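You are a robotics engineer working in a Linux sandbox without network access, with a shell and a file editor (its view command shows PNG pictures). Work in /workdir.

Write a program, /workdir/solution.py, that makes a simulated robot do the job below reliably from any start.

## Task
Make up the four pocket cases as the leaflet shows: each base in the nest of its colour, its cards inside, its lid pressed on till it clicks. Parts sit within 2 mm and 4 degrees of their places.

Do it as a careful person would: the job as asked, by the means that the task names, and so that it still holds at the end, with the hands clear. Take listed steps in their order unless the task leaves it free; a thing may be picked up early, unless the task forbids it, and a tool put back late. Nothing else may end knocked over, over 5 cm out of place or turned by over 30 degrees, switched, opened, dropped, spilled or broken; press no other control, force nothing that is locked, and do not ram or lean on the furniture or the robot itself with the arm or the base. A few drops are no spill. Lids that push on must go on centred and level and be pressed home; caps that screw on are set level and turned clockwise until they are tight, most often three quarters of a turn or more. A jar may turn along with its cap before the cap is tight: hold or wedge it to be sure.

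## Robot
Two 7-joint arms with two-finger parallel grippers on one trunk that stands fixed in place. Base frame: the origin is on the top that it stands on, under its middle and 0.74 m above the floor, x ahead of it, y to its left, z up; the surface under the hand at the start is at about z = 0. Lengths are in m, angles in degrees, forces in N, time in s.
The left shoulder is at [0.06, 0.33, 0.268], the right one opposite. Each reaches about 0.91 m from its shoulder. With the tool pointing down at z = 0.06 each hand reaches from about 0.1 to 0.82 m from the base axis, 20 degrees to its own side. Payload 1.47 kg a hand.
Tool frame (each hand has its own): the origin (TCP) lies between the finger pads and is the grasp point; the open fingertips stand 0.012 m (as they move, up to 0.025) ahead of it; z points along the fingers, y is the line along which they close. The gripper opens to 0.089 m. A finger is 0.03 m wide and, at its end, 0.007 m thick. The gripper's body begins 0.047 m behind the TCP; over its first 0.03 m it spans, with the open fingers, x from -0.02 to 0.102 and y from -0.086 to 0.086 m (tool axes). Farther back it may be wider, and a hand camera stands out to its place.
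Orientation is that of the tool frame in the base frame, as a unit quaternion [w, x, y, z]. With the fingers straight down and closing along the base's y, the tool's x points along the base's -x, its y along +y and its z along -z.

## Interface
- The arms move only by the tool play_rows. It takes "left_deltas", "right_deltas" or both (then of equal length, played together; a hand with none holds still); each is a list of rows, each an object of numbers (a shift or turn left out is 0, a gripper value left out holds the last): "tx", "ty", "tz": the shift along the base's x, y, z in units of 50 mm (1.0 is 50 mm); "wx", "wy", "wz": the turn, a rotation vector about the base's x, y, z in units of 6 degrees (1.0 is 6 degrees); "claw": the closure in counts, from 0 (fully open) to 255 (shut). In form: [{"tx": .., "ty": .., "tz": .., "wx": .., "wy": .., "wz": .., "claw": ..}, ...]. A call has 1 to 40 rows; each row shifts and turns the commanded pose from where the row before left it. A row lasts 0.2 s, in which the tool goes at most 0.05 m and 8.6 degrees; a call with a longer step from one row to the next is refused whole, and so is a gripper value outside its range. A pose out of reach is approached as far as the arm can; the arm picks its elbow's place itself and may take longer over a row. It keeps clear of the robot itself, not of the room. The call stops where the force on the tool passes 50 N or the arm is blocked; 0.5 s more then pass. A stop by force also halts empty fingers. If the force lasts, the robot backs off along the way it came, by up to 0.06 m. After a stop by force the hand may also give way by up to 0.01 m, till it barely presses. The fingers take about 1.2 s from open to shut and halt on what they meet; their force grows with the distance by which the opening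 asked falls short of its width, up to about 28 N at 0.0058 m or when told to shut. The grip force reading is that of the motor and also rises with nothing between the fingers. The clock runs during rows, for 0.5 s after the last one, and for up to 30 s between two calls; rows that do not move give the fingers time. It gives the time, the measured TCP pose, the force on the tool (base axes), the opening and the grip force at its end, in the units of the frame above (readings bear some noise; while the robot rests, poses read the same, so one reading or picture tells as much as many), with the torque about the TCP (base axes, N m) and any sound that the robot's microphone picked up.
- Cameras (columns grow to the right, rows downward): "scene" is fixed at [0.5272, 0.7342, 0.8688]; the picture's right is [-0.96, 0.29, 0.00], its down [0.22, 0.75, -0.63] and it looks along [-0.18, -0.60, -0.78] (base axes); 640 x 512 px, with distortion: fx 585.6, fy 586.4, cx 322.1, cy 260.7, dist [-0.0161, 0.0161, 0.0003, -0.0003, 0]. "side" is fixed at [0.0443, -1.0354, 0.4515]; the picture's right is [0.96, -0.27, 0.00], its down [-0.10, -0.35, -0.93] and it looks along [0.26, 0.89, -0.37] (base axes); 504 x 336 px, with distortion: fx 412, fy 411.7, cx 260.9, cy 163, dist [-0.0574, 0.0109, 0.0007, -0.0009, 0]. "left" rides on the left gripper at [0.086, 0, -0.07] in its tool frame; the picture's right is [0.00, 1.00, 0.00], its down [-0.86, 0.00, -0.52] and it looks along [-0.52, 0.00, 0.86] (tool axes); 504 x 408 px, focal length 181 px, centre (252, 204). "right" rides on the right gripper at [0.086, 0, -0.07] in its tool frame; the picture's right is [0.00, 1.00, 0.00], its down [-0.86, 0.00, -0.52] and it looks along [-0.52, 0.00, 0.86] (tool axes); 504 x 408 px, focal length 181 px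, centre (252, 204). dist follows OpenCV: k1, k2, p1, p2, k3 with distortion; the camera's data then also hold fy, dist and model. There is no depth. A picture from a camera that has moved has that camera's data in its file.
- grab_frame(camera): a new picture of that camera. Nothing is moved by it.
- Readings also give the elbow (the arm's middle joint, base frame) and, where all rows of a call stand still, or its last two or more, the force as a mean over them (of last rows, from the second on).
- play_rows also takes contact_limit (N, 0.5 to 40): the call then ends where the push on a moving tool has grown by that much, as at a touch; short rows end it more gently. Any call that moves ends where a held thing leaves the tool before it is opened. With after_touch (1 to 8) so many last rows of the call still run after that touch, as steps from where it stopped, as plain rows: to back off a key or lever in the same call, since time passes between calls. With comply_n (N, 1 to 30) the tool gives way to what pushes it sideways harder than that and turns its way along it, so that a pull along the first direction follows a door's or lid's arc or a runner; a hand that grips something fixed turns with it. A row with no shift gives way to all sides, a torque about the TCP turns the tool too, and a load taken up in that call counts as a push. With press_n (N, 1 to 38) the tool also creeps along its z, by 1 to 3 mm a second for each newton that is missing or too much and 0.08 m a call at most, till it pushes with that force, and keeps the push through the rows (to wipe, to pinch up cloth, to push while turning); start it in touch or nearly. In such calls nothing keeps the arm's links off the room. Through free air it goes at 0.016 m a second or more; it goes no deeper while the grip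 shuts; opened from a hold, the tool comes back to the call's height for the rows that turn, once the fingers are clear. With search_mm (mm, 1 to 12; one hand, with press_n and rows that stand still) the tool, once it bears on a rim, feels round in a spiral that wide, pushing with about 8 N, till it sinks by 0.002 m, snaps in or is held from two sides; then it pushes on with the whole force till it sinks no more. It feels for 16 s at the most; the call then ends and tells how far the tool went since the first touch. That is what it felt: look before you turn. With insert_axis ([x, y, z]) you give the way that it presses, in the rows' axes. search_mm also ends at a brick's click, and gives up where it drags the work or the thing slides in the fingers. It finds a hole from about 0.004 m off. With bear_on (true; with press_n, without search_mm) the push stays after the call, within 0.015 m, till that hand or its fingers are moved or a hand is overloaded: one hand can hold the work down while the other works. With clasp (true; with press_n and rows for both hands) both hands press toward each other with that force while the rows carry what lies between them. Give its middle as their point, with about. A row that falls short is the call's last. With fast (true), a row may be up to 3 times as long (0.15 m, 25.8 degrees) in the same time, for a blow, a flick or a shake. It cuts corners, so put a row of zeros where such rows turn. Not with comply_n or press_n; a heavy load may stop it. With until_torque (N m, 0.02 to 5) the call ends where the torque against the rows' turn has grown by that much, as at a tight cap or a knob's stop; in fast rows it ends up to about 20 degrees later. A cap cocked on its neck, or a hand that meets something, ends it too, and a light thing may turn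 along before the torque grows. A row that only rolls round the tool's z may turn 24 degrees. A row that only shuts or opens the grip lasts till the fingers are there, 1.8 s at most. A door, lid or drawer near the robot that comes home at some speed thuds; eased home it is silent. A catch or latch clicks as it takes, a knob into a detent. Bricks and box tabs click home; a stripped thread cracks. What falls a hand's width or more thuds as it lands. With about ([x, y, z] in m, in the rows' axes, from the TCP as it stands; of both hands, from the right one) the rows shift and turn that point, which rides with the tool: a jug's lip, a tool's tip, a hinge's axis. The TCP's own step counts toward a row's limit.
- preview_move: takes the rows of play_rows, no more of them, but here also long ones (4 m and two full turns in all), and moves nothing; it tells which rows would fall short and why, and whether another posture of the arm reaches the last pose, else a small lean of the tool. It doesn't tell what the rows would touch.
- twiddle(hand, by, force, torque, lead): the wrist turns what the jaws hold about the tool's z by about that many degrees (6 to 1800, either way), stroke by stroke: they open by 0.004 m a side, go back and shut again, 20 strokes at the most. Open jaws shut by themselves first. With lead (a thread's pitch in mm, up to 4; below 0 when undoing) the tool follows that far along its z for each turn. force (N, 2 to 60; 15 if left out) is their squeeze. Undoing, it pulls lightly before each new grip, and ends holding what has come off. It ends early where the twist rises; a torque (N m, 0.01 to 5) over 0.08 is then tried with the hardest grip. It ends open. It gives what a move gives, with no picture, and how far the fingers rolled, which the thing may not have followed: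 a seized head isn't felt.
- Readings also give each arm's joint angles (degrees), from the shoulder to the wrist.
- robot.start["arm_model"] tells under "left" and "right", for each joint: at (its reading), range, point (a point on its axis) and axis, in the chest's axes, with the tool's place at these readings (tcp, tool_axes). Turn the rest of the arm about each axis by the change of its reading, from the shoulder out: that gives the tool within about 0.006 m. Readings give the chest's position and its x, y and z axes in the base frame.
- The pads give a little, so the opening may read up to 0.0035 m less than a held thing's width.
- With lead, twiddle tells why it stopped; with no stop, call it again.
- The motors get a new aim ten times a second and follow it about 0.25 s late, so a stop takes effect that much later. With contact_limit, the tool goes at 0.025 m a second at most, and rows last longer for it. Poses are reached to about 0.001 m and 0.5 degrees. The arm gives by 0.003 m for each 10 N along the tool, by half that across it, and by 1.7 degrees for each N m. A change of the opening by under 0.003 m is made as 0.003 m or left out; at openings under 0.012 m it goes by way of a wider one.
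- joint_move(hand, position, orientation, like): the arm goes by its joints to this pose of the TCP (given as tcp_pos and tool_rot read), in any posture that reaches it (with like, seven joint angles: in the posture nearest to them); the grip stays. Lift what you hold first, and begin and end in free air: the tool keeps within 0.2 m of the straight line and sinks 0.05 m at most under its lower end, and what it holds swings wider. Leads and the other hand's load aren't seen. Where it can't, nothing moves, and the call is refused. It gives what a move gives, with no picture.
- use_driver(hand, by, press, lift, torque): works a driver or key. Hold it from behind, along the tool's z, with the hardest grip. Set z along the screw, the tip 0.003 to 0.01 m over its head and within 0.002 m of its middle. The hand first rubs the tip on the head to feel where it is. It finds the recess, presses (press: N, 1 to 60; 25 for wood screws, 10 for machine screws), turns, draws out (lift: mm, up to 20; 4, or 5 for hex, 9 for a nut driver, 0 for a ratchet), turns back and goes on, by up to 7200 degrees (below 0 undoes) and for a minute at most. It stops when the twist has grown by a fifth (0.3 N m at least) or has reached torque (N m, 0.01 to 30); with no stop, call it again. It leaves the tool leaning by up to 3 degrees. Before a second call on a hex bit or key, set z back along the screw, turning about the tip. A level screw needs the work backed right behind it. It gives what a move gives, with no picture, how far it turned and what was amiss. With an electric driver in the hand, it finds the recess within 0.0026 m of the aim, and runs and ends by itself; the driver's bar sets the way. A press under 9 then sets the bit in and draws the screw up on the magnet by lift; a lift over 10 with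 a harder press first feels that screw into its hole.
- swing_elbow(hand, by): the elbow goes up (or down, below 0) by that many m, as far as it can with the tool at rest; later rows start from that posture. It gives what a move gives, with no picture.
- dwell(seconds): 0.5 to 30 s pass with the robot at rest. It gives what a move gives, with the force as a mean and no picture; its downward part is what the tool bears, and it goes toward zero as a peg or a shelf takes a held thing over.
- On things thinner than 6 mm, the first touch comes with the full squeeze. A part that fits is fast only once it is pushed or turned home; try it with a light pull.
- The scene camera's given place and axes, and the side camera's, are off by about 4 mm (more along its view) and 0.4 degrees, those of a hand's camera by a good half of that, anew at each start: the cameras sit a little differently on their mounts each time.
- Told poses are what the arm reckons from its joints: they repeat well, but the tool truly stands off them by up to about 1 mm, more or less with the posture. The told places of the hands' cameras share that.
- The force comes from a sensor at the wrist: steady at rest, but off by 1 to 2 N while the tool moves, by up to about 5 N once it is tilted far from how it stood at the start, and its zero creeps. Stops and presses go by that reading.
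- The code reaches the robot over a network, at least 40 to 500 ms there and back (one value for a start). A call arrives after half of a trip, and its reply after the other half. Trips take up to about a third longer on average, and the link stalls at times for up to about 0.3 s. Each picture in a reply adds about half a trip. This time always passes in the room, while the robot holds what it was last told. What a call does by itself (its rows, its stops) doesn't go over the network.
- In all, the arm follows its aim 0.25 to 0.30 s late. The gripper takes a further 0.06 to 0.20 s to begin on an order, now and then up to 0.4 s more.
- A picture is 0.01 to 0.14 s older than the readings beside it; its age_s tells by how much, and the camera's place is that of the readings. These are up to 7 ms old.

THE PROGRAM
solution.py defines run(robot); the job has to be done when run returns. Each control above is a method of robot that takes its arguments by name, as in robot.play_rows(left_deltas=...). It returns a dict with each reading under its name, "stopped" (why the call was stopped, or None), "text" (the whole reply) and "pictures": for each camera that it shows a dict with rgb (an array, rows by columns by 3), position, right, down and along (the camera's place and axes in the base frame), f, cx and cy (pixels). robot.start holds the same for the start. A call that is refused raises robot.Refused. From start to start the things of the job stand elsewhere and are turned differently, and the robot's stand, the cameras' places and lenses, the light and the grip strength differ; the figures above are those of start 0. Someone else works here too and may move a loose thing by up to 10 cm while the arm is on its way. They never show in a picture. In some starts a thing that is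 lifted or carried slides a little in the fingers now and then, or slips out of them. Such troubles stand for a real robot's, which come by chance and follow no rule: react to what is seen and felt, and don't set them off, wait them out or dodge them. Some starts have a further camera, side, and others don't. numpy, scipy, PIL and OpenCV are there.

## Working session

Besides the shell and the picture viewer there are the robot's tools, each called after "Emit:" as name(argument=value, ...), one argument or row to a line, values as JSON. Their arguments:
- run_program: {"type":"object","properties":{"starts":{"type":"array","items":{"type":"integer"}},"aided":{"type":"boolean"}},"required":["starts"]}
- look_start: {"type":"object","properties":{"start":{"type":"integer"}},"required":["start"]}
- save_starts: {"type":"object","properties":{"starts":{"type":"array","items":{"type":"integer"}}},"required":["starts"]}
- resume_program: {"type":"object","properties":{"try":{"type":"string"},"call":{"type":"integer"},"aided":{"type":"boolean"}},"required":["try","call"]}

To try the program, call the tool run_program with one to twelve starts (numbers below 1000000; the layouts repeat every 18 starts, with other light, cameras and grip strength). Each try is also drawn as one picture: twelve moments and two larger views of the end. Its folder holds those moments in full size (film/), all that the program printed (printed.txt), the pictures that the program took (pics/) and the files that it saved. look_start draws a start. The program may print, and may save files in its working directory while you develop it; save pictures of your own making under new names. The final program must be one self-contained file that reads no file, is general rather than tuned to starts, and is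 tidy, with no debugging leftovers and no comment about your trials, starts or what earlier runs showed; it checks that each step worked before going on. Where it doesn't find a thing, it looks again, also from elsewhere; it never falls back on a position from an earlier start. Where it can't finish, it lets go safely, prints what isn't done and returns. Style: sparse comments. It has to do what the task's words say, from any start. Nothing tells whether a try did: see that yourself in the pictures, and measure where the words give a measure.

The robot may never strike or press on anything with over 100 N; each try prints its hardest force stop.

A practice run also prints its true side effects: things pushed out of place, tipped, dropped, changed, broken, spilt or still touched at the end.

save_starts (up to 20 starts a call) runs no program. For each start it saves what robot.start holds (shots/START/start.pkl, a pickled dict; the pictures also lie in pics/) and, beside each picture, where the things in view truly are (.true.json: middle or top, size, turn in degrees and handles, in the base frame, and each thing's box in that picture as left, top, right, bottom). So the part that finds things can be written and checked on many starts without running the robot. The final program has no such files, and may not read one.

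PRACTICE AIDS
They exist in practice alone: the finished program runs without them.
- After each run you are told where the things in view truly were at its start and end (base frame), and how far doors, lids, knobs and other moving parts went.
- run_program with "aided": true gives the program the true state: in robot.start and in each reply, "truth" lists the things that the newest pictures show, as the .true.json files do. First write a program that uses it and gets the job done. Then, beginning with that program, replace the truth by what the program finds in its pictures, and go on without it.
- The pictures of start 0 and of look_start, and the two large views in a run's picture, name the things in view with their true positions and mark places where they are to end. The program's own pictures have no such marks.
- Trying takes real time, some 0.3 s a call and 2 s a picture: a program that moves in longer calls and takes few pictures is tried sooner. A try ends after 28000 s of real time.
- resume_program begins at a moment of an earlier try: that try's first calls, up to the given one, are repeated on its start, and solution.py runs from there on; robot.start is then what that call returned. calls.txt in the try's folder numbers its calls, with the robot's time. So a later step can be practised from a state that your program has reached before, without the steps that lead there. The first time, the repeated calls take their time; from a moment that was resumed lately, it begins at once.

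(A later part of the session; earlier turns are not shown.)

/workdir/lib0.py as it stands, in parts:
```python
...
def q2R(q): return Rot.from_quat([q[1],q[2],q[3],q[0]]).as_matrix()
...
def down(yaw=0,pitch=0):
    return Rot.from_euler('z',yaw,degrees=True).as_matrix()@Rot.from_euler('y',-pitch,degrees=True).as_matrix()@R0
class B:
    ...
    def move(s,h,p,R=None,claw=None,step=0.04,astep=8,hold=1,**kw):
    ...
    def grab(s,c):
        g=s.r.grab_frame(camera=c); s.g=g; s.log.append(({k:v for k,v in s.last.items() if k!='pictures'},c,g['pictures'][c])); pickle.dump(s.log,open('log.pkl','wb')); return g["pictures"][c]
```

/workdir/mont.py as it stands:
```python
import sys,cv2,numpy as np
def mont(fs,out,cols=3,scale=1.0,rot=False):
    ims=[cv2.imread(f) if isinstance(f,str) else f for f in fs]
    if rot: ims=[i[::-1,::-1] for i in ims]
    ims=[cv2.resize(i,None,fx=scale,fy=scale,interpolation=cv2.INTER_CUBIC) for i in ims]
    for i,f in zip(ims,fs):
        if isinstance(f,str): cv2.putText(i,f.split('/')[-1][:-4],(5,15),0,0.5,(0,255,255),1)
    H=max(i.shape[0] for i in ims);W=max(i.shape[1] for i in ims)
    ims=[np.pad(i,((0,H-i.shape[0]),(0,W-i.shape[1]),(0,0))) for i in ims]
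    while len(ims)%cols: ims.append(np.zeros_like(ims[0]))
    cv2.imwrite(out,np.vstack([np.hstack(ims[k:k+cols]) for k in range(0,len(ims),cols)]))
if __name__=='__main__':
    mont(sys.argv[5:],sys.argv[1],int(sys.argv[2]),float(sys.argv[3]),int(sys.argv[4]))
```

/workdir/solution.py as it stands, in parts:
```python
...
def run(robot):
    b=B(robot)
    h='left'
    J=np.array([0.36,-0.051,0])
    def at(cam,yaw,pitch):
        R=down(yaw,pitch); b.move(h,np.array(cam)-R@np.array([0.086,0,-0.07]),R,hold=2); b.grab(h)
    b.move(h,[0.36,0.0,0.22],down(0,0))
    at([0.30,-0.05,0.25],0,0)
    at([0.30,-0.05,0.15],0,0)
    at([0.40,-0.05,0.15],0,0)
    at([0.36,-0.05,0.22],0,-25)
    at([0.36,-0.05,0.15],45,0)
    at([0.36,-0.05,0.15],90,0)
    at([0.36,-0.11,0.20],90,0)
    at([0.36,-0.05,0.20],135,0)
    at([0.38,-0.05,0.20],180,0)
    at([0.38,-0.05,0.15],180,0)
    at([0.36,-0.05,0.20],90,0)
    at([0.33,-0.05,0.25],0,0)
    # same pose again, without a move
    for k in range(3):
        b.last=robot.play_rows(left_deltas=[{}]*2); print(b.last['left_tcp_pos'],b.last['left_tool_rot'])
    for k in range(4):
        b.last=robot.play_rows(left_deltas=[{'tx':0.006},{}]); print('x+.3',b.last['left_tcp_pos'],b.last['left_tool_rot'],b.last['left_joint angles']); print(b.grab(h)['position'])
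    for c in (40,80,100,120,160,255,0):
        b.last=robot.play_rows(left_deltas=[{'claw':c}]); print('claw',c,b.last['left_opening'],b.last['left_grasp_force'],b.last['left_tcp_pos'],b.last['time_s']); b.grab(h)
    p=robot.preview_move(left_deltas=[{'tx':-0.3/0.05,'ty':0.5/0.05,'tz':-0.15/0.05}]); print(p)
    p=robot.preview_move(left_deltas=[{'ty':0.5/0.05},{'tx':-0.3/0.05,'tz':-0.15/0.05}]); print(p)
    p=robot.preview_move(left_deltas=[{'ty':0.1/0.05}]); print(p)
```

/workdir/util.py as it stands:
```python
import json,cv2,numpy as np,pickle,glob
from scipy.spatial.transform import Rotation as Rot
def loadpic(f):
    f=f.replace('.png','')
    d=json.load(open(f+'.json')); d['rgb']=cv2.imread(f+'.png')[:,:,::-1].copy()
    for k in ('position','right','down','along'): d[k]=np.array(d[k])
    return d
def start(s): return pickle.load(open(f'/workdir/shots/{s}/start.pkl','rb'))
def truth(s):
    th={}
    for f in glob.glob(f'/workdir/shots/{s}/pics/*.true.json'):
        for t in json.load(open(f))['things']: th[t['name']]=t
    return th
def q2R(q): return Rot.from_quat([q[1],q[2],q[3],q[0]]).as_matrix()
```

View /workdir/a.png

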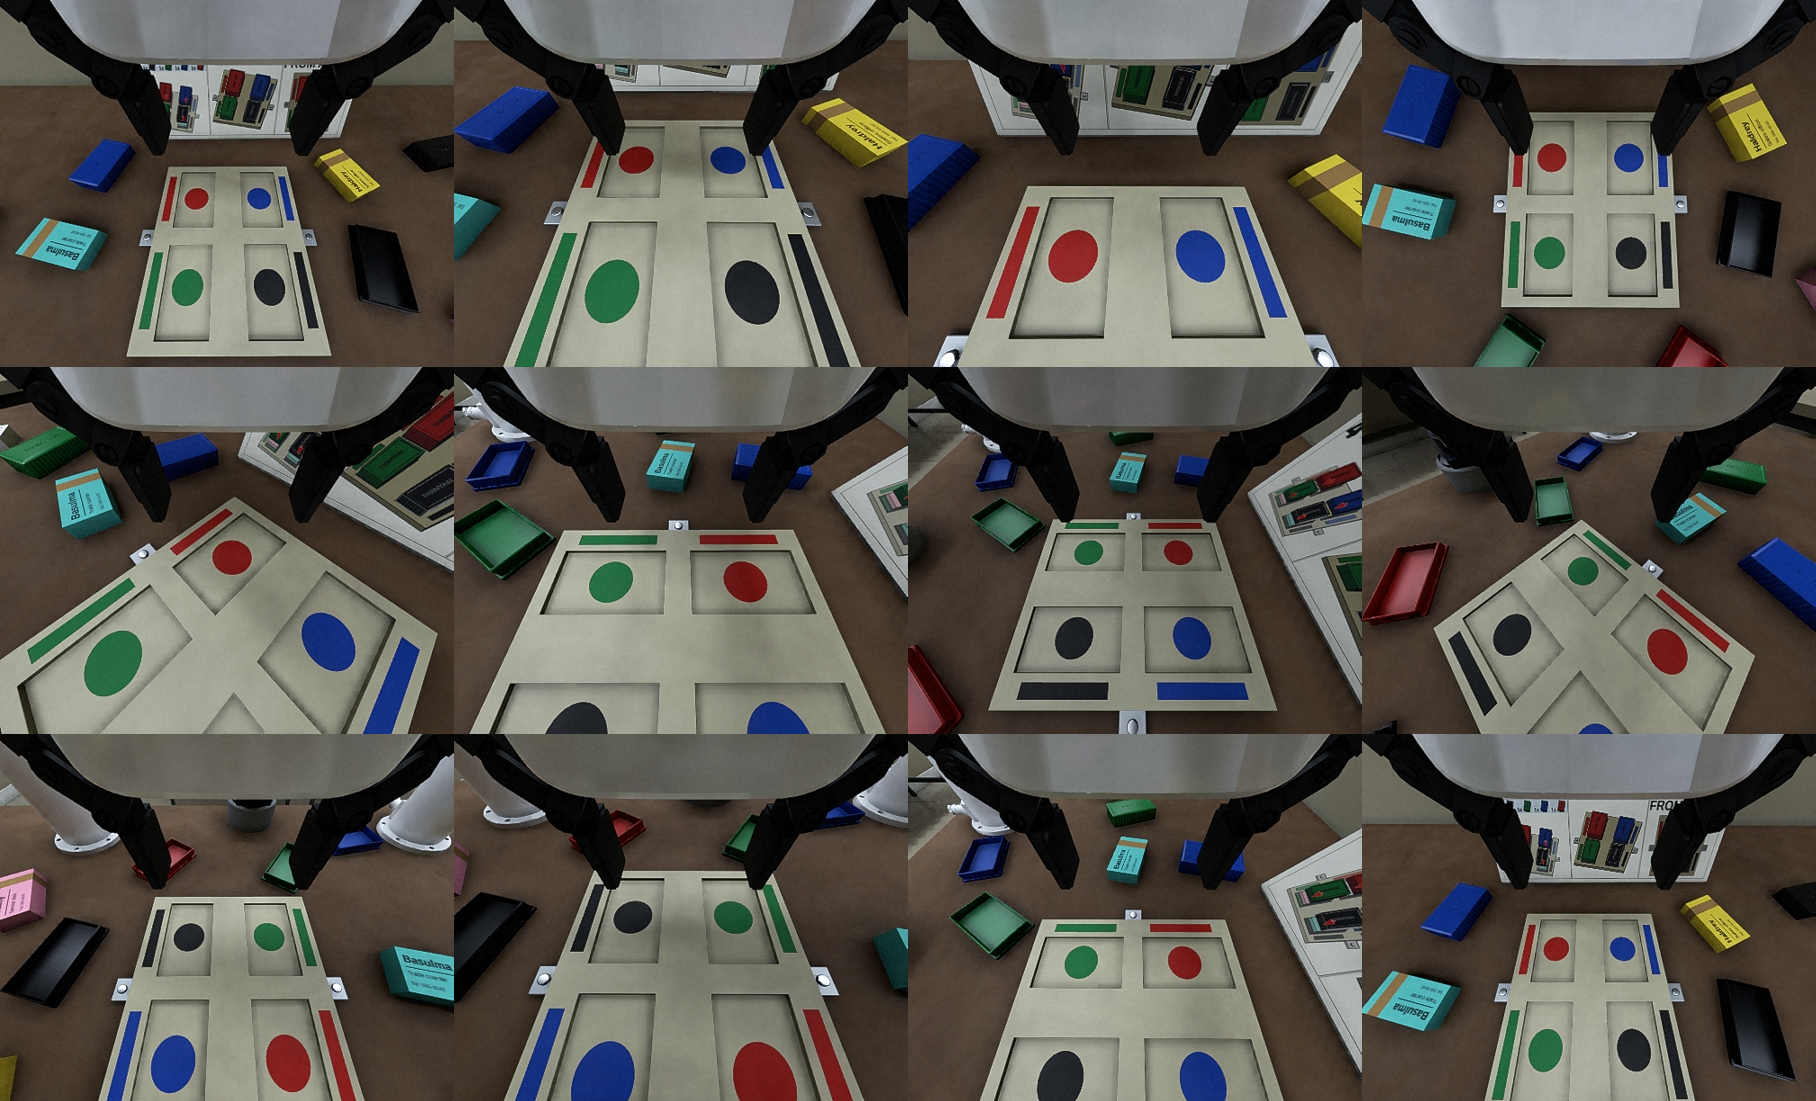

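```bash
cd /workdir; cat > fit0.py <<'EOF'
from util import *
from scipy.optimize import least_squares
from scipy.ndimage import map_coordinates, gaussian_filter1d
def seg(a,b,step=0.003,trim=0.002):
    a=np.array(a,float);b=np.array(b,float);L=np.linalg.norm(b-a);t=(b-a)/L
    return a,b
def segpts(a,b,n,trim=0.06):
    a=np.array(a,float);b=np.array(b,float);s=np.linspace(trim,1-trim,n)[:,None]
    return a+(b-a)*s,np.tile((b-a)/np.linalg.norm(b-a),(n,1))
def rect(cx,cy,lx,ly,z,nx,ny):
    c=[(cx-lx/2,cy-ly/2,z),(cx+lx/2,cy-ly/2,z),(cx+lx/2,cy+ly/2,z),(cx-lx/2,cy+ly/2,z)]
    return [segpts(c[i],c[(i+1)%4],nx if i%2==0 else ny,0.06 if (nx if i%2==0 else ny)>4 else .25) for i in range(4)]
def camRt(p,m=np.zeros(6)):
    Rc=np.array([p['right'],p['down'],p['along']]).T
    u,_,v=np.linalg.svd(Rc);Rc=u@v
    return Rc@Rot.from_rotvec(m[3:]).as_matrix(),p['position']+Rc@m[:3]
def proj(p,R,C,X,fs=1):
    Q=(X-C)@R; return Q[:,:2]/Q[:,2:]*p['f']*fs+[p['cx']-.5,p['cy']-.5]
def grip_mask():
    m=np.zeros((408,504),np.uint8)
    for poly in ([(0,408),(0,375),(90,318),(110,290),(135,275),(165,232),(183,232),(192,268),(170,340),(252,335),(252,408)],):
        P=np.array(poly); cv2.fillPoly(m,[P],1); P2=P.copy();P2[:,0]=508-P[:,0]; cv2.fillPoly(m,[P2],1)
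    return cv2.dilate(m,np.ones((9,9),np.uint8))
GM=grip_mask()
def measure(img,uv,n,R=4,mask=GM):
    s=np.arange(-R-2,R+2.01,0.25); t=np.c_[-n[:,1],n[:,0]]
    prof=0
    for k in (-1,0,1):
        P=uv[:,None]+n[:,None]*s[None,:,None]+k*t[:,None]
        prof=prof+cv2.remap(img,P[...,0].astype('f4'),P[...,1].astype('f4'),cv2.INTER_LINEAR)/3
    g=np.linalg.norm(gaussian_filter1d(prof,2.4,axis=1,order=1),axis=2)*4
    w=g*np.exp(-s**2/(2*(R*1.0)**2)); w[:,:8]=0;w[:,-8:]=0
    pk=(g>=np.roll(g,1,1))&(g>=np.roll(g,-1,1))
    i=np.clip(np.argmax(w*pk,1),2,len(s)-3); r=np.arange(len(i))
    a,b,c=g[r,i-2],g[r,i],g[r,i+2]
    d=s[i]+0.5*np.clip(0.5*(a-c)/np.minimum(a-2*b+c,-1e-6),-1,1)
    ui=np.round(uv).astype(int)
    ok=(ui[:,0]>5)&(ui[:,0]<498)&(ui[:,1]>5)&(ui[:,1]<402)
    ok[ok]&=mask[ui[ok,1],ui[ok,0]]==0
    return d,b,ok&(b>4)&(abs(d)<R)
def Rz(a): return Rot.from_euler('z',a).as_matrix()
def draw(p,uv,k=3,col=(0,255,255),im=None):
    if im is None: im=cv2.resize(p['rgb'][:,:,::-1],None,fx=k,fy=k,interpolation=cv2.INTER_CUBIC)
    for u in uv:
        if abs(u).max()<2000: cv2.circle(im,tuple(np.round((u+.5)*k*16-8).astype(int)),12,col,-1,cv2.LINE_AA,4)
    return im
EOF
cat > fitjig.py <<'EOF'
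from fit0 import *
L=pickle.load(open('runs/004_start0/log.pkl','rb'))[:12]
names='Lx Ly zt a b nl nw zf r sa sb sl sw'.split()
D0=np.array([.25,.217,.010,.0627,.0527,.101,.061,.004,.019,.0627,.096,.08,.012])
def model(D):
    Lx,Ly,zt,a,b,nl,nw,zf,r,sa,sb,sl,sw=D
    E=rect(0,0,Lx,Ly,zt,40,40); tag=[0]*4
    for sx in(-1,1):
        for sy in(-1,1):
            E+=rect(sx*a,sy*b,nl,nw,zt,20,12); tag+=[1]*4
            E+=rect(sx*sa,sy*sb,sl,sw,zt,20,3); tag+=[2]*4
            th=np.linspace(0,2*np.pi,30,endpoint=False)
            E.append((np.c_[sx*a+r*np.cos(th),sy*b+r*np.sin(th),zf+0*th],np.c_[-np.sin(th),np.cos(th),0*th])); tag+=[3]
    return np.vstack([e[0] for e in E]),np.vstack([e[1] for e in E]),np.concatenate([[t]*len(e[0]) for e,t in zip(E,tag)])
x=np.r_[D0,0.3597,-0.0508,0,np.zeros(6),np.zeros(6*len(L))]
def uvs(x,k,X):
    W=X@Rz(x[15]).T+[x[13],x[14],0]
    R,C=camRt(L[k][2],x[16:22]); e=x[22+6*k:28+6*k]
    Rr=Rot.from_rotvec(e[3:]).as_matrix(); t=np.array(L[k][0]['left_tcp_pos'])
    return proj(L[k][2],Rr@R,Rr@(C-t)+t+e[:3],W)
for Rr in (7,4,2.5,1.5):
    X,T,tag=model(x[:13]); obs=[]
    for k,(d,h,p) in enumerate(L):
        uv=uvs(x,k,X); t=uvs(x,k,X+T*1e-4)-uv; t/=np.linalg.norm(t,axis=1)[:,None]; n=np.c_[t[:,1],-t[:,0]]
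        dd,g,ok=measure(p['rgb'].astype('f4'),uv,n,Rr)
        obs.append((ok,(uv+n*dd[:,None])[ok],n[ok]))
    def res(x):
        X,T,_=model(x[:13])
        r=[((uvs(x,k,X[ok])-q)*n).sum(1)/0.2 for k,(ok,q,n) in enumerate(obs)]
        e=x[22:].reshape(-1,6)
        return np.concatenate(r+[(e/np.r_[[3e-4]*3,[2e-3]*3]).ravel()*2,x[16:22]/np.r_[[3e-3]*3,[4e-3]*3]])
    s=least_squares(res,x,loss='soft_l1',x_scale=1e-3,max_nfev=8); x=s.x
    print(Rr,np.median(abs(s.fun))*.2)
print(dict(zip(names,np.round(x[:13]*1000,2))),x[13:16],np.round(x[16:19]*1000,2),np.degrees(x[19:22]))
e=x[22:].reshape(-1,6); print(np.round(np.c_[e[:,:3]*1000,np.degrees(e[:,3:])],2))
X,T,tag=model(x[:13]); 
for t in range(4):
    r=np.concatenate([((uvs(x,k,X[ok])-q)*n).sum(1)[tag[ok]==t] for k,(ok,q,n) in enumerate(obs)]); print(t,len(r),np.percentile(r,[10,25,50,75,90]).round(2))
cv2.imwrite('a.png',draw(L[5][2],uvs(x,5,X))[:800])
EOF
time python3 fitjig.py
```

```text
7 0.3753682084987712
4 0.11118492601169164
2.5 0.09149148788390352
1.5 0.07807556537257804
{'Lx': np.float64(248.27), 'Ly': np.float64(216.09), 'zt': np.float64(25.73), 'a': np.float64(61.97), 'b': np.float64(51.96), 'nl': np.float64(100.74), 'nw': np.float64(60.8), 'zf': np.float64(21.61), 'r': np.float64(19.82), 'sa': np.float64(62.14), 'sb': np.float64(95.21), 'sl': np.float64(80.12), 'sw': np.float64(11.96)} [ 0.35601425 -0.04867592 -0.00157074] [  2.02   6.79 -14.39] [ 0.25925417  0.04330711 -0.01460243]
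[[ 0.29  0.15 -0.13 -0.07  0.06 -0.01]
 [-0.02  0.05  0.03 -0.11 -0.01  0.01]
 [ 0.02 -0.15  0.21 -0.12  0.01 -0.01]
 [-5.07  0.23  1.62 -0.07  0.08  0.01]
 [ 0.04  0.02 -0.15 -0.02 -0.    0.  ]
 [ 0.17 -0.11 -0.55 -0.01  0.12  0.01]
 [-0.04  0.06 -0.04 -0.08  0.07 -0.  ]
 [-0.   -0.08 -0.    0.01  0.13  0.01]
 [-0.14 -0.15  0.28 -0.04  0.21 -0.  ]
 [ 0.02 -0.01  0.04 -0.06  0.21  0.  ]
 [-0.15 -0.23 -0.23 -0.02  0.1  -0.01]
 [ 0.12 -0.16  0.18 -0.08  0.04  0.01]]
0 1327 [-0.1  -0.05  0.    0.06  0.12]
1 2461 [-0.2  -0.1   0.01  0.12  0.23]
2 1626 [-0.14 -0.08 -0.02  0.05  0.12]
3 1241 [-0.16 -0.09 -0.02  0.05  0.12]
real	0m10.659s
user	0m14.225s
sys	0m0.308s
```

View /workdir/a.png

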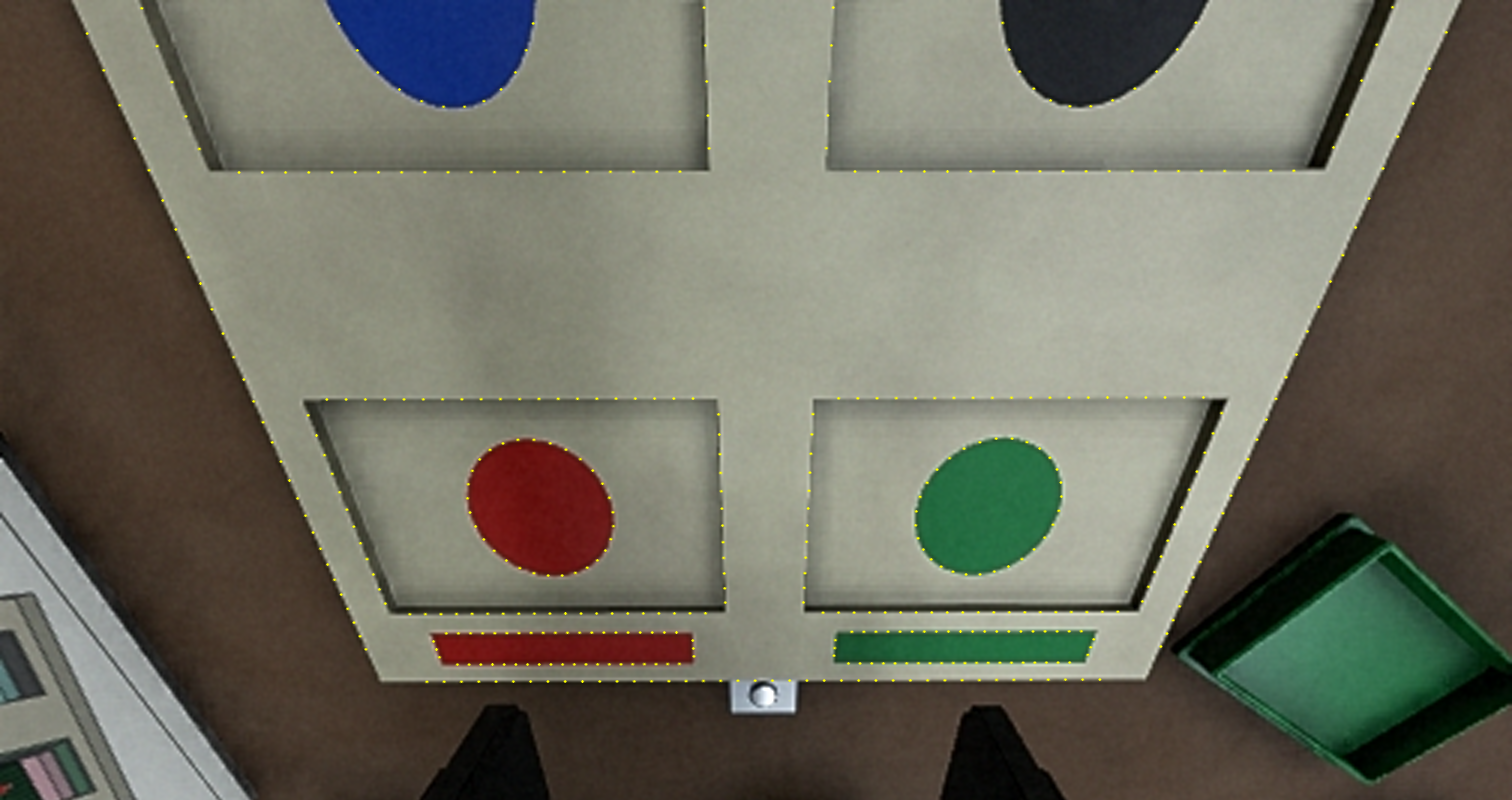

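```bash
cd /workdir; python3 - <<'EOF'
s=open('fitjig.py').read()
s=s.replace("return np.concatenate(r+[","r=[np.concatenate(r)]; r=[0.3*r[0]/(1+r[0]**2)**.25]\n        return np.concatenate(r+[").replace("loss='soft_l1',","").replace("ravel()*2","ravel()").replace("max_nfev=8","max_nfev=15").replace("(7,4,2.5,1.5)","(7,4,2.5,1.5,1.5)").replace(".25,.217,.010,.0627,.0527,.101,.061,.004,.019,.0627,.096",".248,.216,.010,.062,.052,.101,.061,.006,.020,.062,.095")
open('fitjig.py','w').write(s)
EOF
python3 fitjig.py
```

```text
7 0.04643536496499524
4 0.022967200432211822
2.5 0.02129860162926634
1.5 0.02130153681624376
1.5 0.021259907124848022
{'Lx': np.float64(248.03), 'Ly': np.float64(215.87), 'zt': np.float64(13.13), 'a': np.float64(61.91), 'b': np.float64(51.91), 'nl': np.float64(100.64), 'nw': np.float64(60.73), 'zf': np.float64(9.02), 'r': np.float64(19.8), 'sa': np.float64(62.08), 'sb': np.float64(95.11), 'sl': np.float64(80.04), 'sw': np.float64(11.94)} [ 0.35601072 -0.0485626  -0.00138418] [ 2.05  0.16 -3.42] [ 0.22409041  0.05438798 -0.02122662]
[[ 0.11  0.06 -0.15 -0.02  0.04 -0.  ]
 [ 0.    0.03  0.06 -0.09  0.03  0.01]
 [-0.11 -0.04  0.22 -0.09  0.05 -0.  ]
 [ 0.16  0.12  0.39 -0.03  0.06  0.  ]
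 [-0.02  0.04 -0.1  -0.04  0.01 -0.  ]
 [ 0.17 -0.1  -0.48 -0.02  0.08  0.01]
 [-0.05  0.09 -0.06 -0.07  0.05  0.  ]
 [ 0.    0.03 -0.04 -0.01  0.08  0.01]
 [-0.17 -0.03  0.21 -0.03  0.14 -0.01]
 [ 0.02  0.1   0.04 -0.03  0.14  0.  ]
 [-0.12 -0.18 -0.21 -0.04  0.07 -0.01]
 [ 0.01 -0.1   0.12 -0.06  0.05  0.01]]
0 1326 [-0.11 -0.05  0.    0.05  0.12]
1 2460 [-0.21 -0.09  0.01  0.11  0.25]
2 1624 [-0.15 -0.08 -0.02  0.05  0.14]
3 1241 [-0.16 -0.08 -0.02  0.05  0.13]
```

```bash
cd /workdir; cat > t1.py <<'EOF'
from fit0 import *
import re
src=open('fitjig.py').read()
exec(src[src.index('names='):src.index('x=np.r_')])
L=pickle.load(open('runs/004_start0/log.pkl','rb'))
D=np.array([248.03,215.87,13.13,61.91,51.91,100.64,60.73,9.02,19.8,62.08,95.11,80.04,11.94])/1000
X,T,tag=model(D); m=np.r_[np.array([2.05,.16,-3.42])/1000,np.radians([.224,.054,-.021])]
Rj=Rz(-.00138); X=X@Rj.T+[.35601,-.04856,0]; T=T@Rj.T
for k in list(range(0,17))+[22]:
    d,h,p=L[k]; R,C=camRt(p,m); t0=np.array(d['left_tcp_pos'])
    def uvs(e,X):
        Rr=Rot.from_rotvec(e[3:]).as_matrix(); return proj(p,Rr@R,Rr@(C-t0)+t0+e[:3],X)
    e=np.zeros(6)
    for Rr in (3,1.5):
        uv=uvs(e,X); t=uvs(e,X+T*1e-4)-uv; t/=np.linalg.norm(t,axis=1)[:,None]; n=np.c_[t[:,1],-t[:,0]]
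        dd,g,ok=measure(p['rgb'].astype('f4'),uv,n,Rr); q=uv+n*dd[:,None]
        e=least_squares(lambda e:((uvs(e,X[ok])-q[ok])*n[ok]).sum(1)/.15,e,loss='soft_l1',x_scale=1e-3).x
    Rr=Rot.from_rotvec(e[3:]).as_matrix(); R2=Rr@R; C2=Rr@(C-t0)+t0+e[:3]
    # tool from true camera
    Rt=R2@Rot.from_rotvec(m[3:]).as_matrix().T; Cn=C2-Rt@m[:3]
    a=np.radians(31.2); Mt=np.array([[0,1,0],[-np.cos(a),0,-np.sin(a)],[-np.sin(a),0,np.cos(a)]]).T
    Rtool=Rt@Mt.T; tcp=Cn-Rtool@np.array([.0858,0,-.07])
    Rtold,Ctold=camRt(p); tcp2=Ctold-Rtold@Mt.T@np.array([.0858,0,-.07])
    print(k,'seen tcp',np.round(tcp*1000,2),'read',np.round((t0-tcp)*1000,2),'from cam',np.round((tcp2-tcp)*1000,2),'rot',np.round(np.degrees(e[3:]),2),'toolrot read',np.round(Rot.from_matrix(q2R(d['left_tool_rot'])@Rtool.T).as_rotvec(degrees=True),2))
EOF
python3 t1.py
```

```text
0 seen tcp [387.35 -48.83 180.24] read [-0.85 -0.97 -0.14] from cam [-0.4  -0.36  0.23] rot [-0.11  0.12 -0.01] toolrot read [ 0.05 -0.08 -0.03]
1 seen tcp [386.92 -49.68  80.53] read [-0.62 -0.92 -0.53] from cam [-0.   -0.1  -0.06] rot [-0.12  0.03  0.01] toolrot read [0.08 0.05 0.02]
2 seen tcp [486.21 -48.69  80.46] read [-0.81 -0.81 -0.36] from cam [ 0.14 -0.04 -0.24] rot [-0.13  0.03 -0.01] toolrot read [ 0.09 -0.06 -0.05]
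3 seen tcp [409.43 -49.03 120.74] read [-1.13 -0.97 -0.14] from cam [-0.28 -0.34 -0.4 ] rot [-0.11  0.1   0.01] toolrot read [-0.01 -0.11 -0.05]
4 seen tcp [421.36  11.03  79.91] read [-0.76 -0.53 -0.21] from cam [ 0.01 -0.08  0.13] rot [-0.06  0.02  0.  ] toolrot read [0.03 0.03 0.09]
5 seen tcp [361.03  37.05  79.51] read [-0.83 -0.65 -0.01] from cam [-0.25  0.06  0.53] rot [-0.05  0.12  0.01] toolrot read [ 0.04 -0.09  0.06]
6 seen tcp [360.19 -23.2  130.13] read [-0.49 -1.    0.07] from cam [ 0.   -0.21  0.07] rot [-0.12  0.06 -0.  ] toolrot read [ 0.05 -0.04  0.02]
7 seen tcp [300.3   11.11 130.23] read [-0.9  -0.61 -0.23] from cam [-0.08 -0.03  0.02] rot [-0.01  0.11  0.01] toolrot read [-0.04  0.03  0.11]
8 seen tcp [294.7  -49.57 129.99] read [-0.7  -1.03  0.01] from cam [ 0.07 -0.01 -0.27] rot [-0.04  0.18 -0.  ] toolrot read [-0.01 -0.02  0.06]
9 seen tcp [294.82 -48.76  80.3 ] read [-0.82 -0.74 -0.1 ] from cam [-0.08 -0.15 -0.07] rot [-0.06  0.18  0.  ] toolrot read [-0.05 -0.07  0.02]
10 seen tcp [361.23  35.91 130.51] read [-0.73 -0.71  0.19] from cam [0.07 0.16 0.24] rot [-0.05  0.09 -0.  ] toolrot read [-0.01  0.01  0.01]
11 seen tcp [416.05 -49.06 179.72] read [-0.75 -1.04 -0.12] from cam [-0.13  0.04 -0.1 ] rot [-0.08  0.09  0.01] toolrot read [-0.08 -0.07 -0.04]
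12 seen tcp [416.06 -49.07 179.68] read [-0.86 -0.93 -0.08] from cam [-0.15  0.06 -0.07] rot [-0.07  0.09  0.01] toolrot read [-0.09 -0.08 -0.05]
13 seen tcp [417.18 -49.26 179.52] read [-0.98 -0.74 -0.02] from cam [-0.35 -0.44  0.23] rot [-0.12  0.18 -0.01] toolrot read [-0.04 -0.15 -0.03]
14 seen tcp [417.19 -49.25 179.51] read [-0.99 -0.75 -0.01] from cam [-0.36 -0.45  0.23] rot [-0.13  0.18 -0.01] toolrot read [-0.04 -0.15 -0.03]
15 seen tcp [417.44 -48.26 179.49] read [-1.04 -0.94  0.11] from cam [-0.42 -0.24  0.24] rot [-0.14  0.17  0.02] toolrot read [-0.03 -0.15 -0.05]
16 seen tcp [417.44 -48.29 179.41] read [-1.04 -0.91  0.09] from cam [-0.33 -0.2   0.2 ] rot [-0.13  0.16  0.02] toolrot read [-0.05 -0.15 -0.05]
22 seen tcp [417.38 -48.45 179.22] read [-0.98 -0.85  0.08] from cam [-0.26 -0.14  0.1 ] rot [-0.11  0.13  0.02] toolrot read [-0.06 -0.11  0.05]
```

View /workdir/runs/004_start0/film.png

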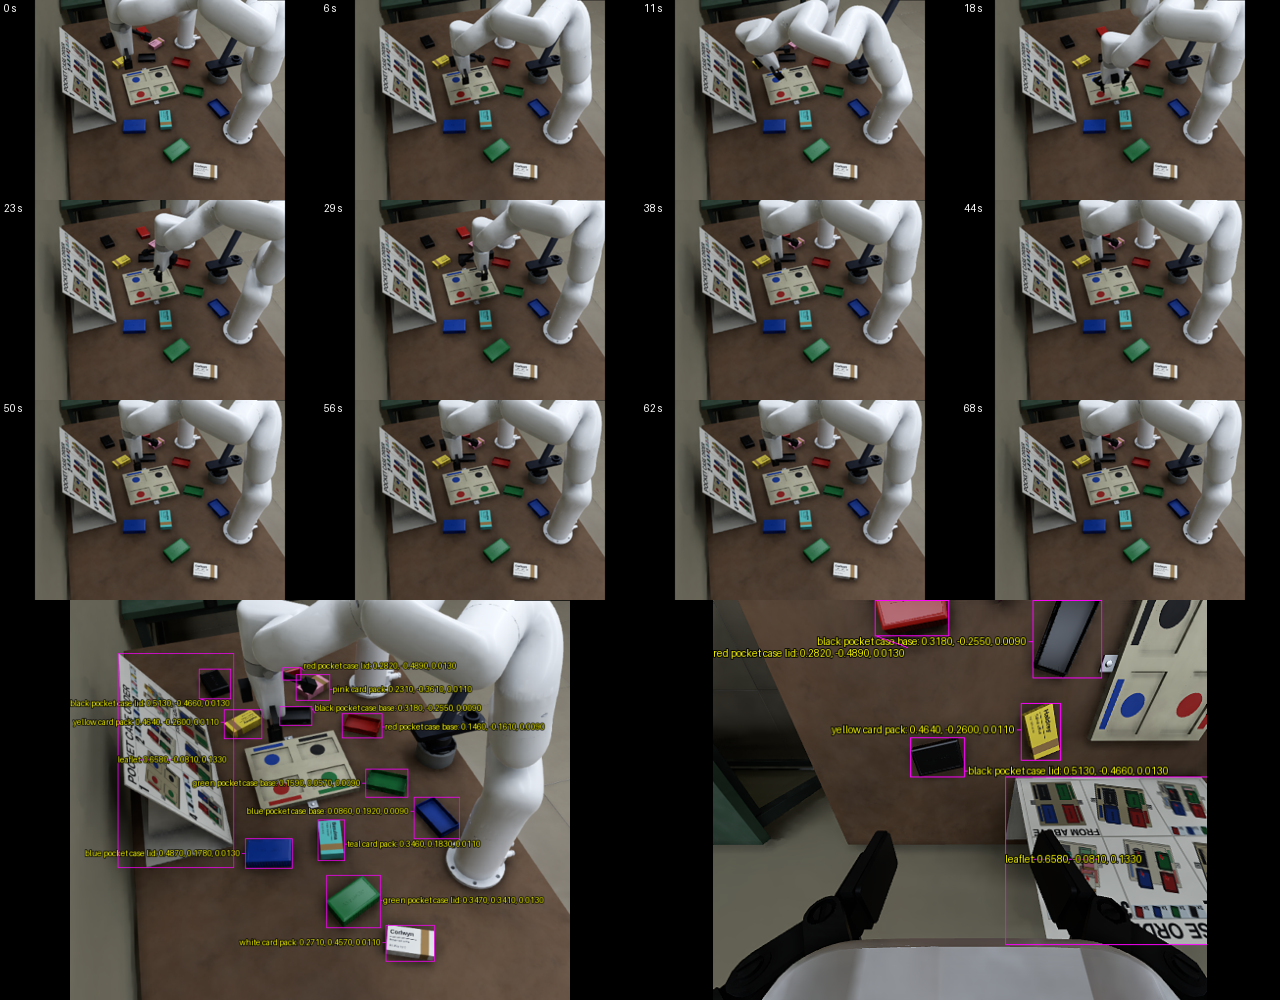

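```bash
cd /workdir; python3 - <<'EOF'
from util import *
import mont
P='runs/003_start0/pics/'
def crop(f,x0,y0,w,h,k=5,g=0.6):
    im=cv2.imread(P+f+'_left.png')[::-1,::-1][y0:y0+h,x0:x0+w]
    im=(255*(im/255.)**g).astype('u1')
    return cv2.resize(im,None,fx=k,fy=k,interpolation=cv2.INTER_CUBIC)
mont.mont([crop('034',190,150,130,160),crop('025',0,120,130,160),crop('034',380,70,124,160)],'a.png',3)
EOF
```

```text
(no output)
```

View /workdir/a.png

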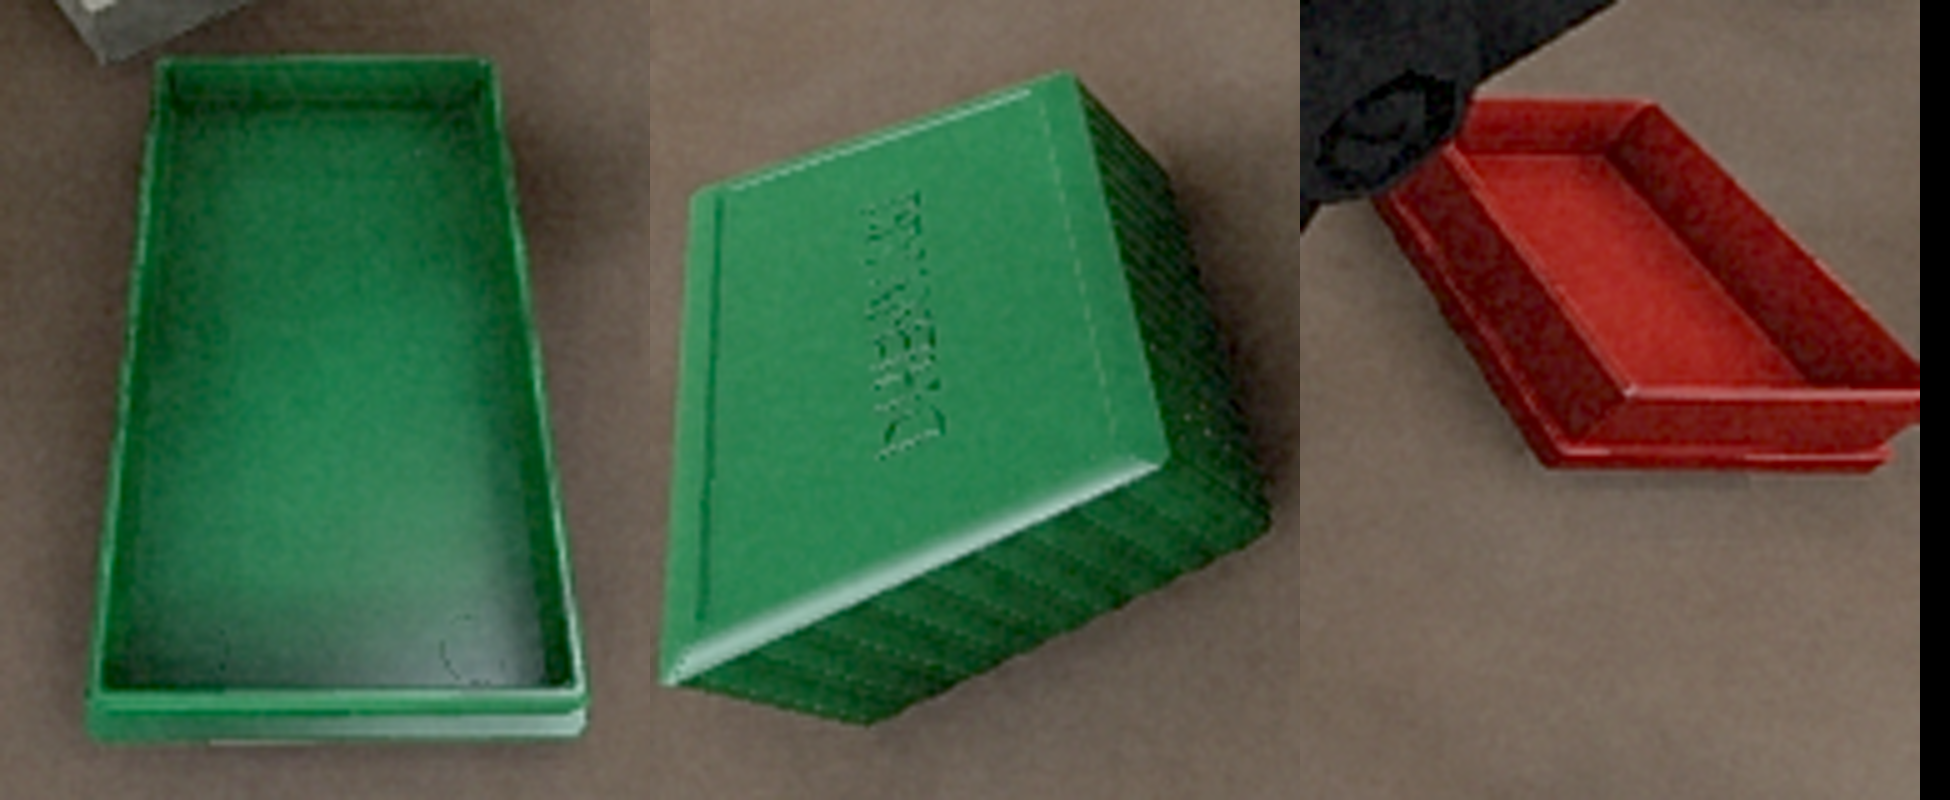

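```bash
cd /workdir; cat lib0.py > solution.py; cat >> solution.py <<'EOF'
def run(robot):
    b=B(robot)
    def at(h,cam,yaw,pitch,grab=True):
        R=down(yaw,pitch); b.move(h,np.array(cam)-R@np.array([0.086,0,-0.07]),R,hold=1)
        if grab: b.grab(h)
    h='right'
    at(h,[0.33,0.10-0.15,0.3],0,0,False)
    b.move('left',[0.35,0.45,0.25],down(45,0))
    at(h,[0.33,0.17,0.22],0,0)
    at(h,[0.35,0.17,0.16],-60,0)
    at(h,[0.35,0.17,0.22],-150,0)
    at(h,[0.35,0.17,0.22],-20,-25)
    at(h,[0.40,-0.323,0.25],-25,0)
    at(h,[0.48,-0.323,0.13],-25,0)
    at(h,[0.556,-0.28,0.12],-90,0)
    at(h,[0.556,-0.323,0.13],-90,-25)
    at(h,[0.49,-0.28,0.10],-35,30)
    at(h,[0.49,-0.27,0.05],-35,65)
    at(h,[0.492,-0.28,0.033],-35,70)
    at(h,[0.47,-0.30,0.033],-20,70)
    at(h,[0.47,-0.30,0.2],-20,0,False)
    h='left'
    at(h,[0.423,0.524,0.25],60,0)
    at(h,[0.39,0.48,0.13],60,0)
    at(h,[0.423,0.524,0.13],116,-20)
    at(h,[0.423,0.524,0.13],206,0)
    at(h,[0.423,0.524,0.13],296,0)
    at(h,[0.34,0.58,0.15],101,0)
    at(h,[0.31,0.56,0.10],70,30)
    at(h,[0.305,0.565,0.036],70,70)
    at(h,[0.31,0.56,0.25],70,0,False)
    at(h,[0.428,0.33,0.14],84,0)
    at(h,[0.428,0.365,0.14],174,0)
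    at(h,[0.428,0.39,0.14],264,0)
    at(h,[0.33,0.17,0.22],180,0)
    at(h,[0.33,0.17,0.16],90,0)
    at(h,[0.30,0.17,0.22],0,0)
    at(h,[0.35,0.17,0.22],10,-25)
EOF
```

```text
(no output)
```

Emit:
run_program(
  starts=[12],
)

```text
start 12: the program ran to its end; ended at 95 s after 58 calls; force stops 0; side effects: none; picture: runs/005_start12/film.png
truly, at the start (base frame, m): red pocket case base middle [0.556, -0.323, 0.009], turned -89.0 degrees; white card pack middle [0.428, 0.365, 0.011], turned 174.0 degrees; blue pocket case base middle [0.163, 0.165, 0.009], turned 140.0 degrees; yellow card pack middle [0.304, -0.035, 0.011], turned -26.0 degrees; green pocket case base middle [0.29, 0.435, 0.009], turned -166.0 degrees; pink card pack middle [0.124, 0.022, 0.011], turned -53.0 degrees; black pocket case base middle [0.439, -0.083, 0.009], turned -33.0 degrees; teal card pack middle [0.198, 0.473, 0.011], turned 174.0 degrees; red pocket case lid middle [0.104, -0.193, 0.013], turned -172.0 degrees; blue pocket case lid middle [0.423, 0.524, 0.013], turned -64.0 degrees; green pocket case lid middle [0.362, 0.629, 0.013], turned 101.0 degrees; black pocket case lid middle [0.302, -0.179, 0.013], turned 112.0 degrees; leaflet middle [0.64, 0.12, 0.133], turned -92.0 degrees
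truly, at the end (base frame, m): red pocket case base middle [0.556, -0.323, 0.009], turned -89.0 degrees; white card pack middle [0.428, 0.365, 0.011], turned 174.0 degrees; blue pocket case base middle [0.163, 0.165, 0.009], turned 140.0 degrees; yellow card pack middle [0.304, -0.035, 0.011], turned -26.0 degrees; green pocket case base middle [0.29, 0.435, 0.009], turned -166.0 degrees; pink card pack middle [0.124, 0.022, 0.011], turned -53.0 degrees; black pocket case base middle [0.439, -0.083, 0.009], turned -33.0 degrees; teal card pack middle [0.198, 0.473, 0.011], turned 174.0 degrees; red pocket case lid middle [0.104, -0.193, 0.013], turned -172.0 degrees; blue pocket case lid middle [0.423, 0.524, 0.013], turned -64.0 degrees; green pocket case lid middle [0.362, 0.629, 0.013], turned 101.0 degrees; black pocket case lid middle [0.302, -0.179, 0.013], turned 112.0 degrees; leaflet middle [0.64, 0.12, 0.133], turned -92.0 degrees
ne [] t 49.5 F [0.1, 0.5, 0.4] op 0.0888 0.1 J [-0.8, 21.0, -43.2, 131.9, 46.2, 49.6, -142.8] rt 2.1
move left [0.3457 0.4863 0.06  ] err mm [-0.1 -0.1 -0.8] ang [ 0.11  0.03 -0.12] None [] t 53.3 F [0.0, 0.2, 0.1] op 0.0888 0.0 J [10.9, -10.1, -41.9, 157.8, -13.5, 30.4, 7.1] rt 2.9
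move left [0.4607 0.4467 0.06  ] err mm [ 0.2 -0.2  0.5] ang [-0.19  0.12  0.15] None [] t 57.1 F [0.0, 0.2, 0.2] op 0.0888 0.1 J [16.8, 8.8, -32.5, 139.3, 8.8, 33.7, 93.3] rt 2.7
move left [0.3236 0.6644 0.08  ] err mm [ 2.8 -2.4 -0.4] ang [ 0.22  0.27 -2.56] None [] t 62.7 F [-0.2, 0.3, 0.2] op 0.0888 0.1 J [26.3, 97.6, -102.1, 130.0, 88.0, 103.9, 175.2] rt 5.2
move left [0.3474 0.6629 0.0824] err mm [-0.  -0.7 -0.6] ang [-0.28  0.07  0.1 ] None [] t 65.3 F [0.4, 0.6, 0.4] op 0.0888 0.0 J [52.1, 96.0, -89.9, 148.5, 106.8, 68.5, 151.8] rt 2.1
move left [0.3376 0.6545 0.0929] err mm [0.  0.  0.6] ang [ 0.04 -0.19  0.1 ] None [] t 67.9 F [2.0, 0.5, 0.8] op 0.0888 0.1 J [73.7, 102.4, -59.2, 151.4, 156.4, 20.6, 144.2] rt 3.4
move left [0.3394 0.6408 0.18  ] err mm [-0.5  0.7  0.2] ang [ 0.13 -0.19  0.05] None [] t 71.1 F [-0.1, 0.2, 0.2] op 0.0888 0.1 J [39.0, 57.2, -105.0, 127.9, 55.5, 80.5, 159.7] rt 3.8
move left [0.437  0.4155 0.07  ] err mm [-37.9  85.7  41.6] ang [ 0.17  0.15 -6.02] None [] t 73.2 F [0.3, 0.1, 0.3] op 0.0888 0.1 J [47.0, 117.9, -116.4, 137.1, 92.0, 127.6, 175.3] rt 2.7
move left [0.3425 0.374  0.07  ] err mm [ 55.6 127.8  41.5] ang [ -0.66  -0.35 -95.44] None [] t 74.6 F [0.0, 0.1, 0.3] op 0.0888 0.0 J [46.5, 117.4, -116.4, 136.9, 91.7, 127.9, 175.3] rt 1.5
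move left [0.419  0.3045 0.07  ] err mm [ 0.5 -1.2  0.7] ang [ 0.01  0.16 -0.  ] None [] t 80.4 F [-0.1, 0.1, 0.3] op 0.0888 0.0 J [91.9, 98.9, -100.9, 142.9, 86.5, 103.7, 33.3] rt 7.6
move left [0.244 0.17  0.15 ] err mm [-0.1  0.7 -0.1] ang [-0.34  0.34  0.  ] None [] t 84.7 F [0.1, -0.1, 0.2] op 0.0888 0.0 J [158.4, 74.8, -124.8, 161.0, 52.9, 86.4, -6.0] rt 5.8
move left [0.33  0.256 0.09 ] err mm [ 0.9 -0.4 -0.4] ang [-0.08 -0.08  0.  ] None [] t 88.5 F [-0.1, -0.1, 0.3] op 0.0888 0.1 J [145.9, 36.5, -124.5, 162.7, 41.4, 48.0, -105.1] rt 5.6
move left [0.386 0.17  0.15 ] err mm [0.2 0.3 0.1] ang [-0.11  0.   -0.11] None [] t 92.3 F [0.0, -0.1, 0.4] op 0.0888 0.1 J [157.8, 20.9, -132.7, 144.9, 19.7, 51.2, -169.5] rt 4.6
move left [0.3976 0.1784 0.1202] err mm [-0.4  0.1 -0.1] ang [0.02 0.17 0.22] None [] t 94.5 F [0.1, -1.4, -0.1] op 0.0888 0.1 J [147.8, -11.1, -128.8, 126.5, 4.1, 68.5, -151.9] rt 2.6
```

```bash
cd /workdir; python3 - <<'EOF'
from util import *
import mont
L=pickle.load(open('runs/005_start12/log.pkl','rb'))
print(len(L))
g=lambda im:(255*(im/255.)**.7).astype('u1')
mont.mont([g(L[k][2]['rgb'][:,:,::-1].copy()) for k in (5,6,7,8,9,10,13,14,15,17,18,19)],'a.png',4,0.95,1)
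mont.mont([g(L[k][2]['rgb'][40:240,60:400,::-1].copy()) for k in (10,19)],'b.png',2,2.9,1)
EOF
```

```text
27
```

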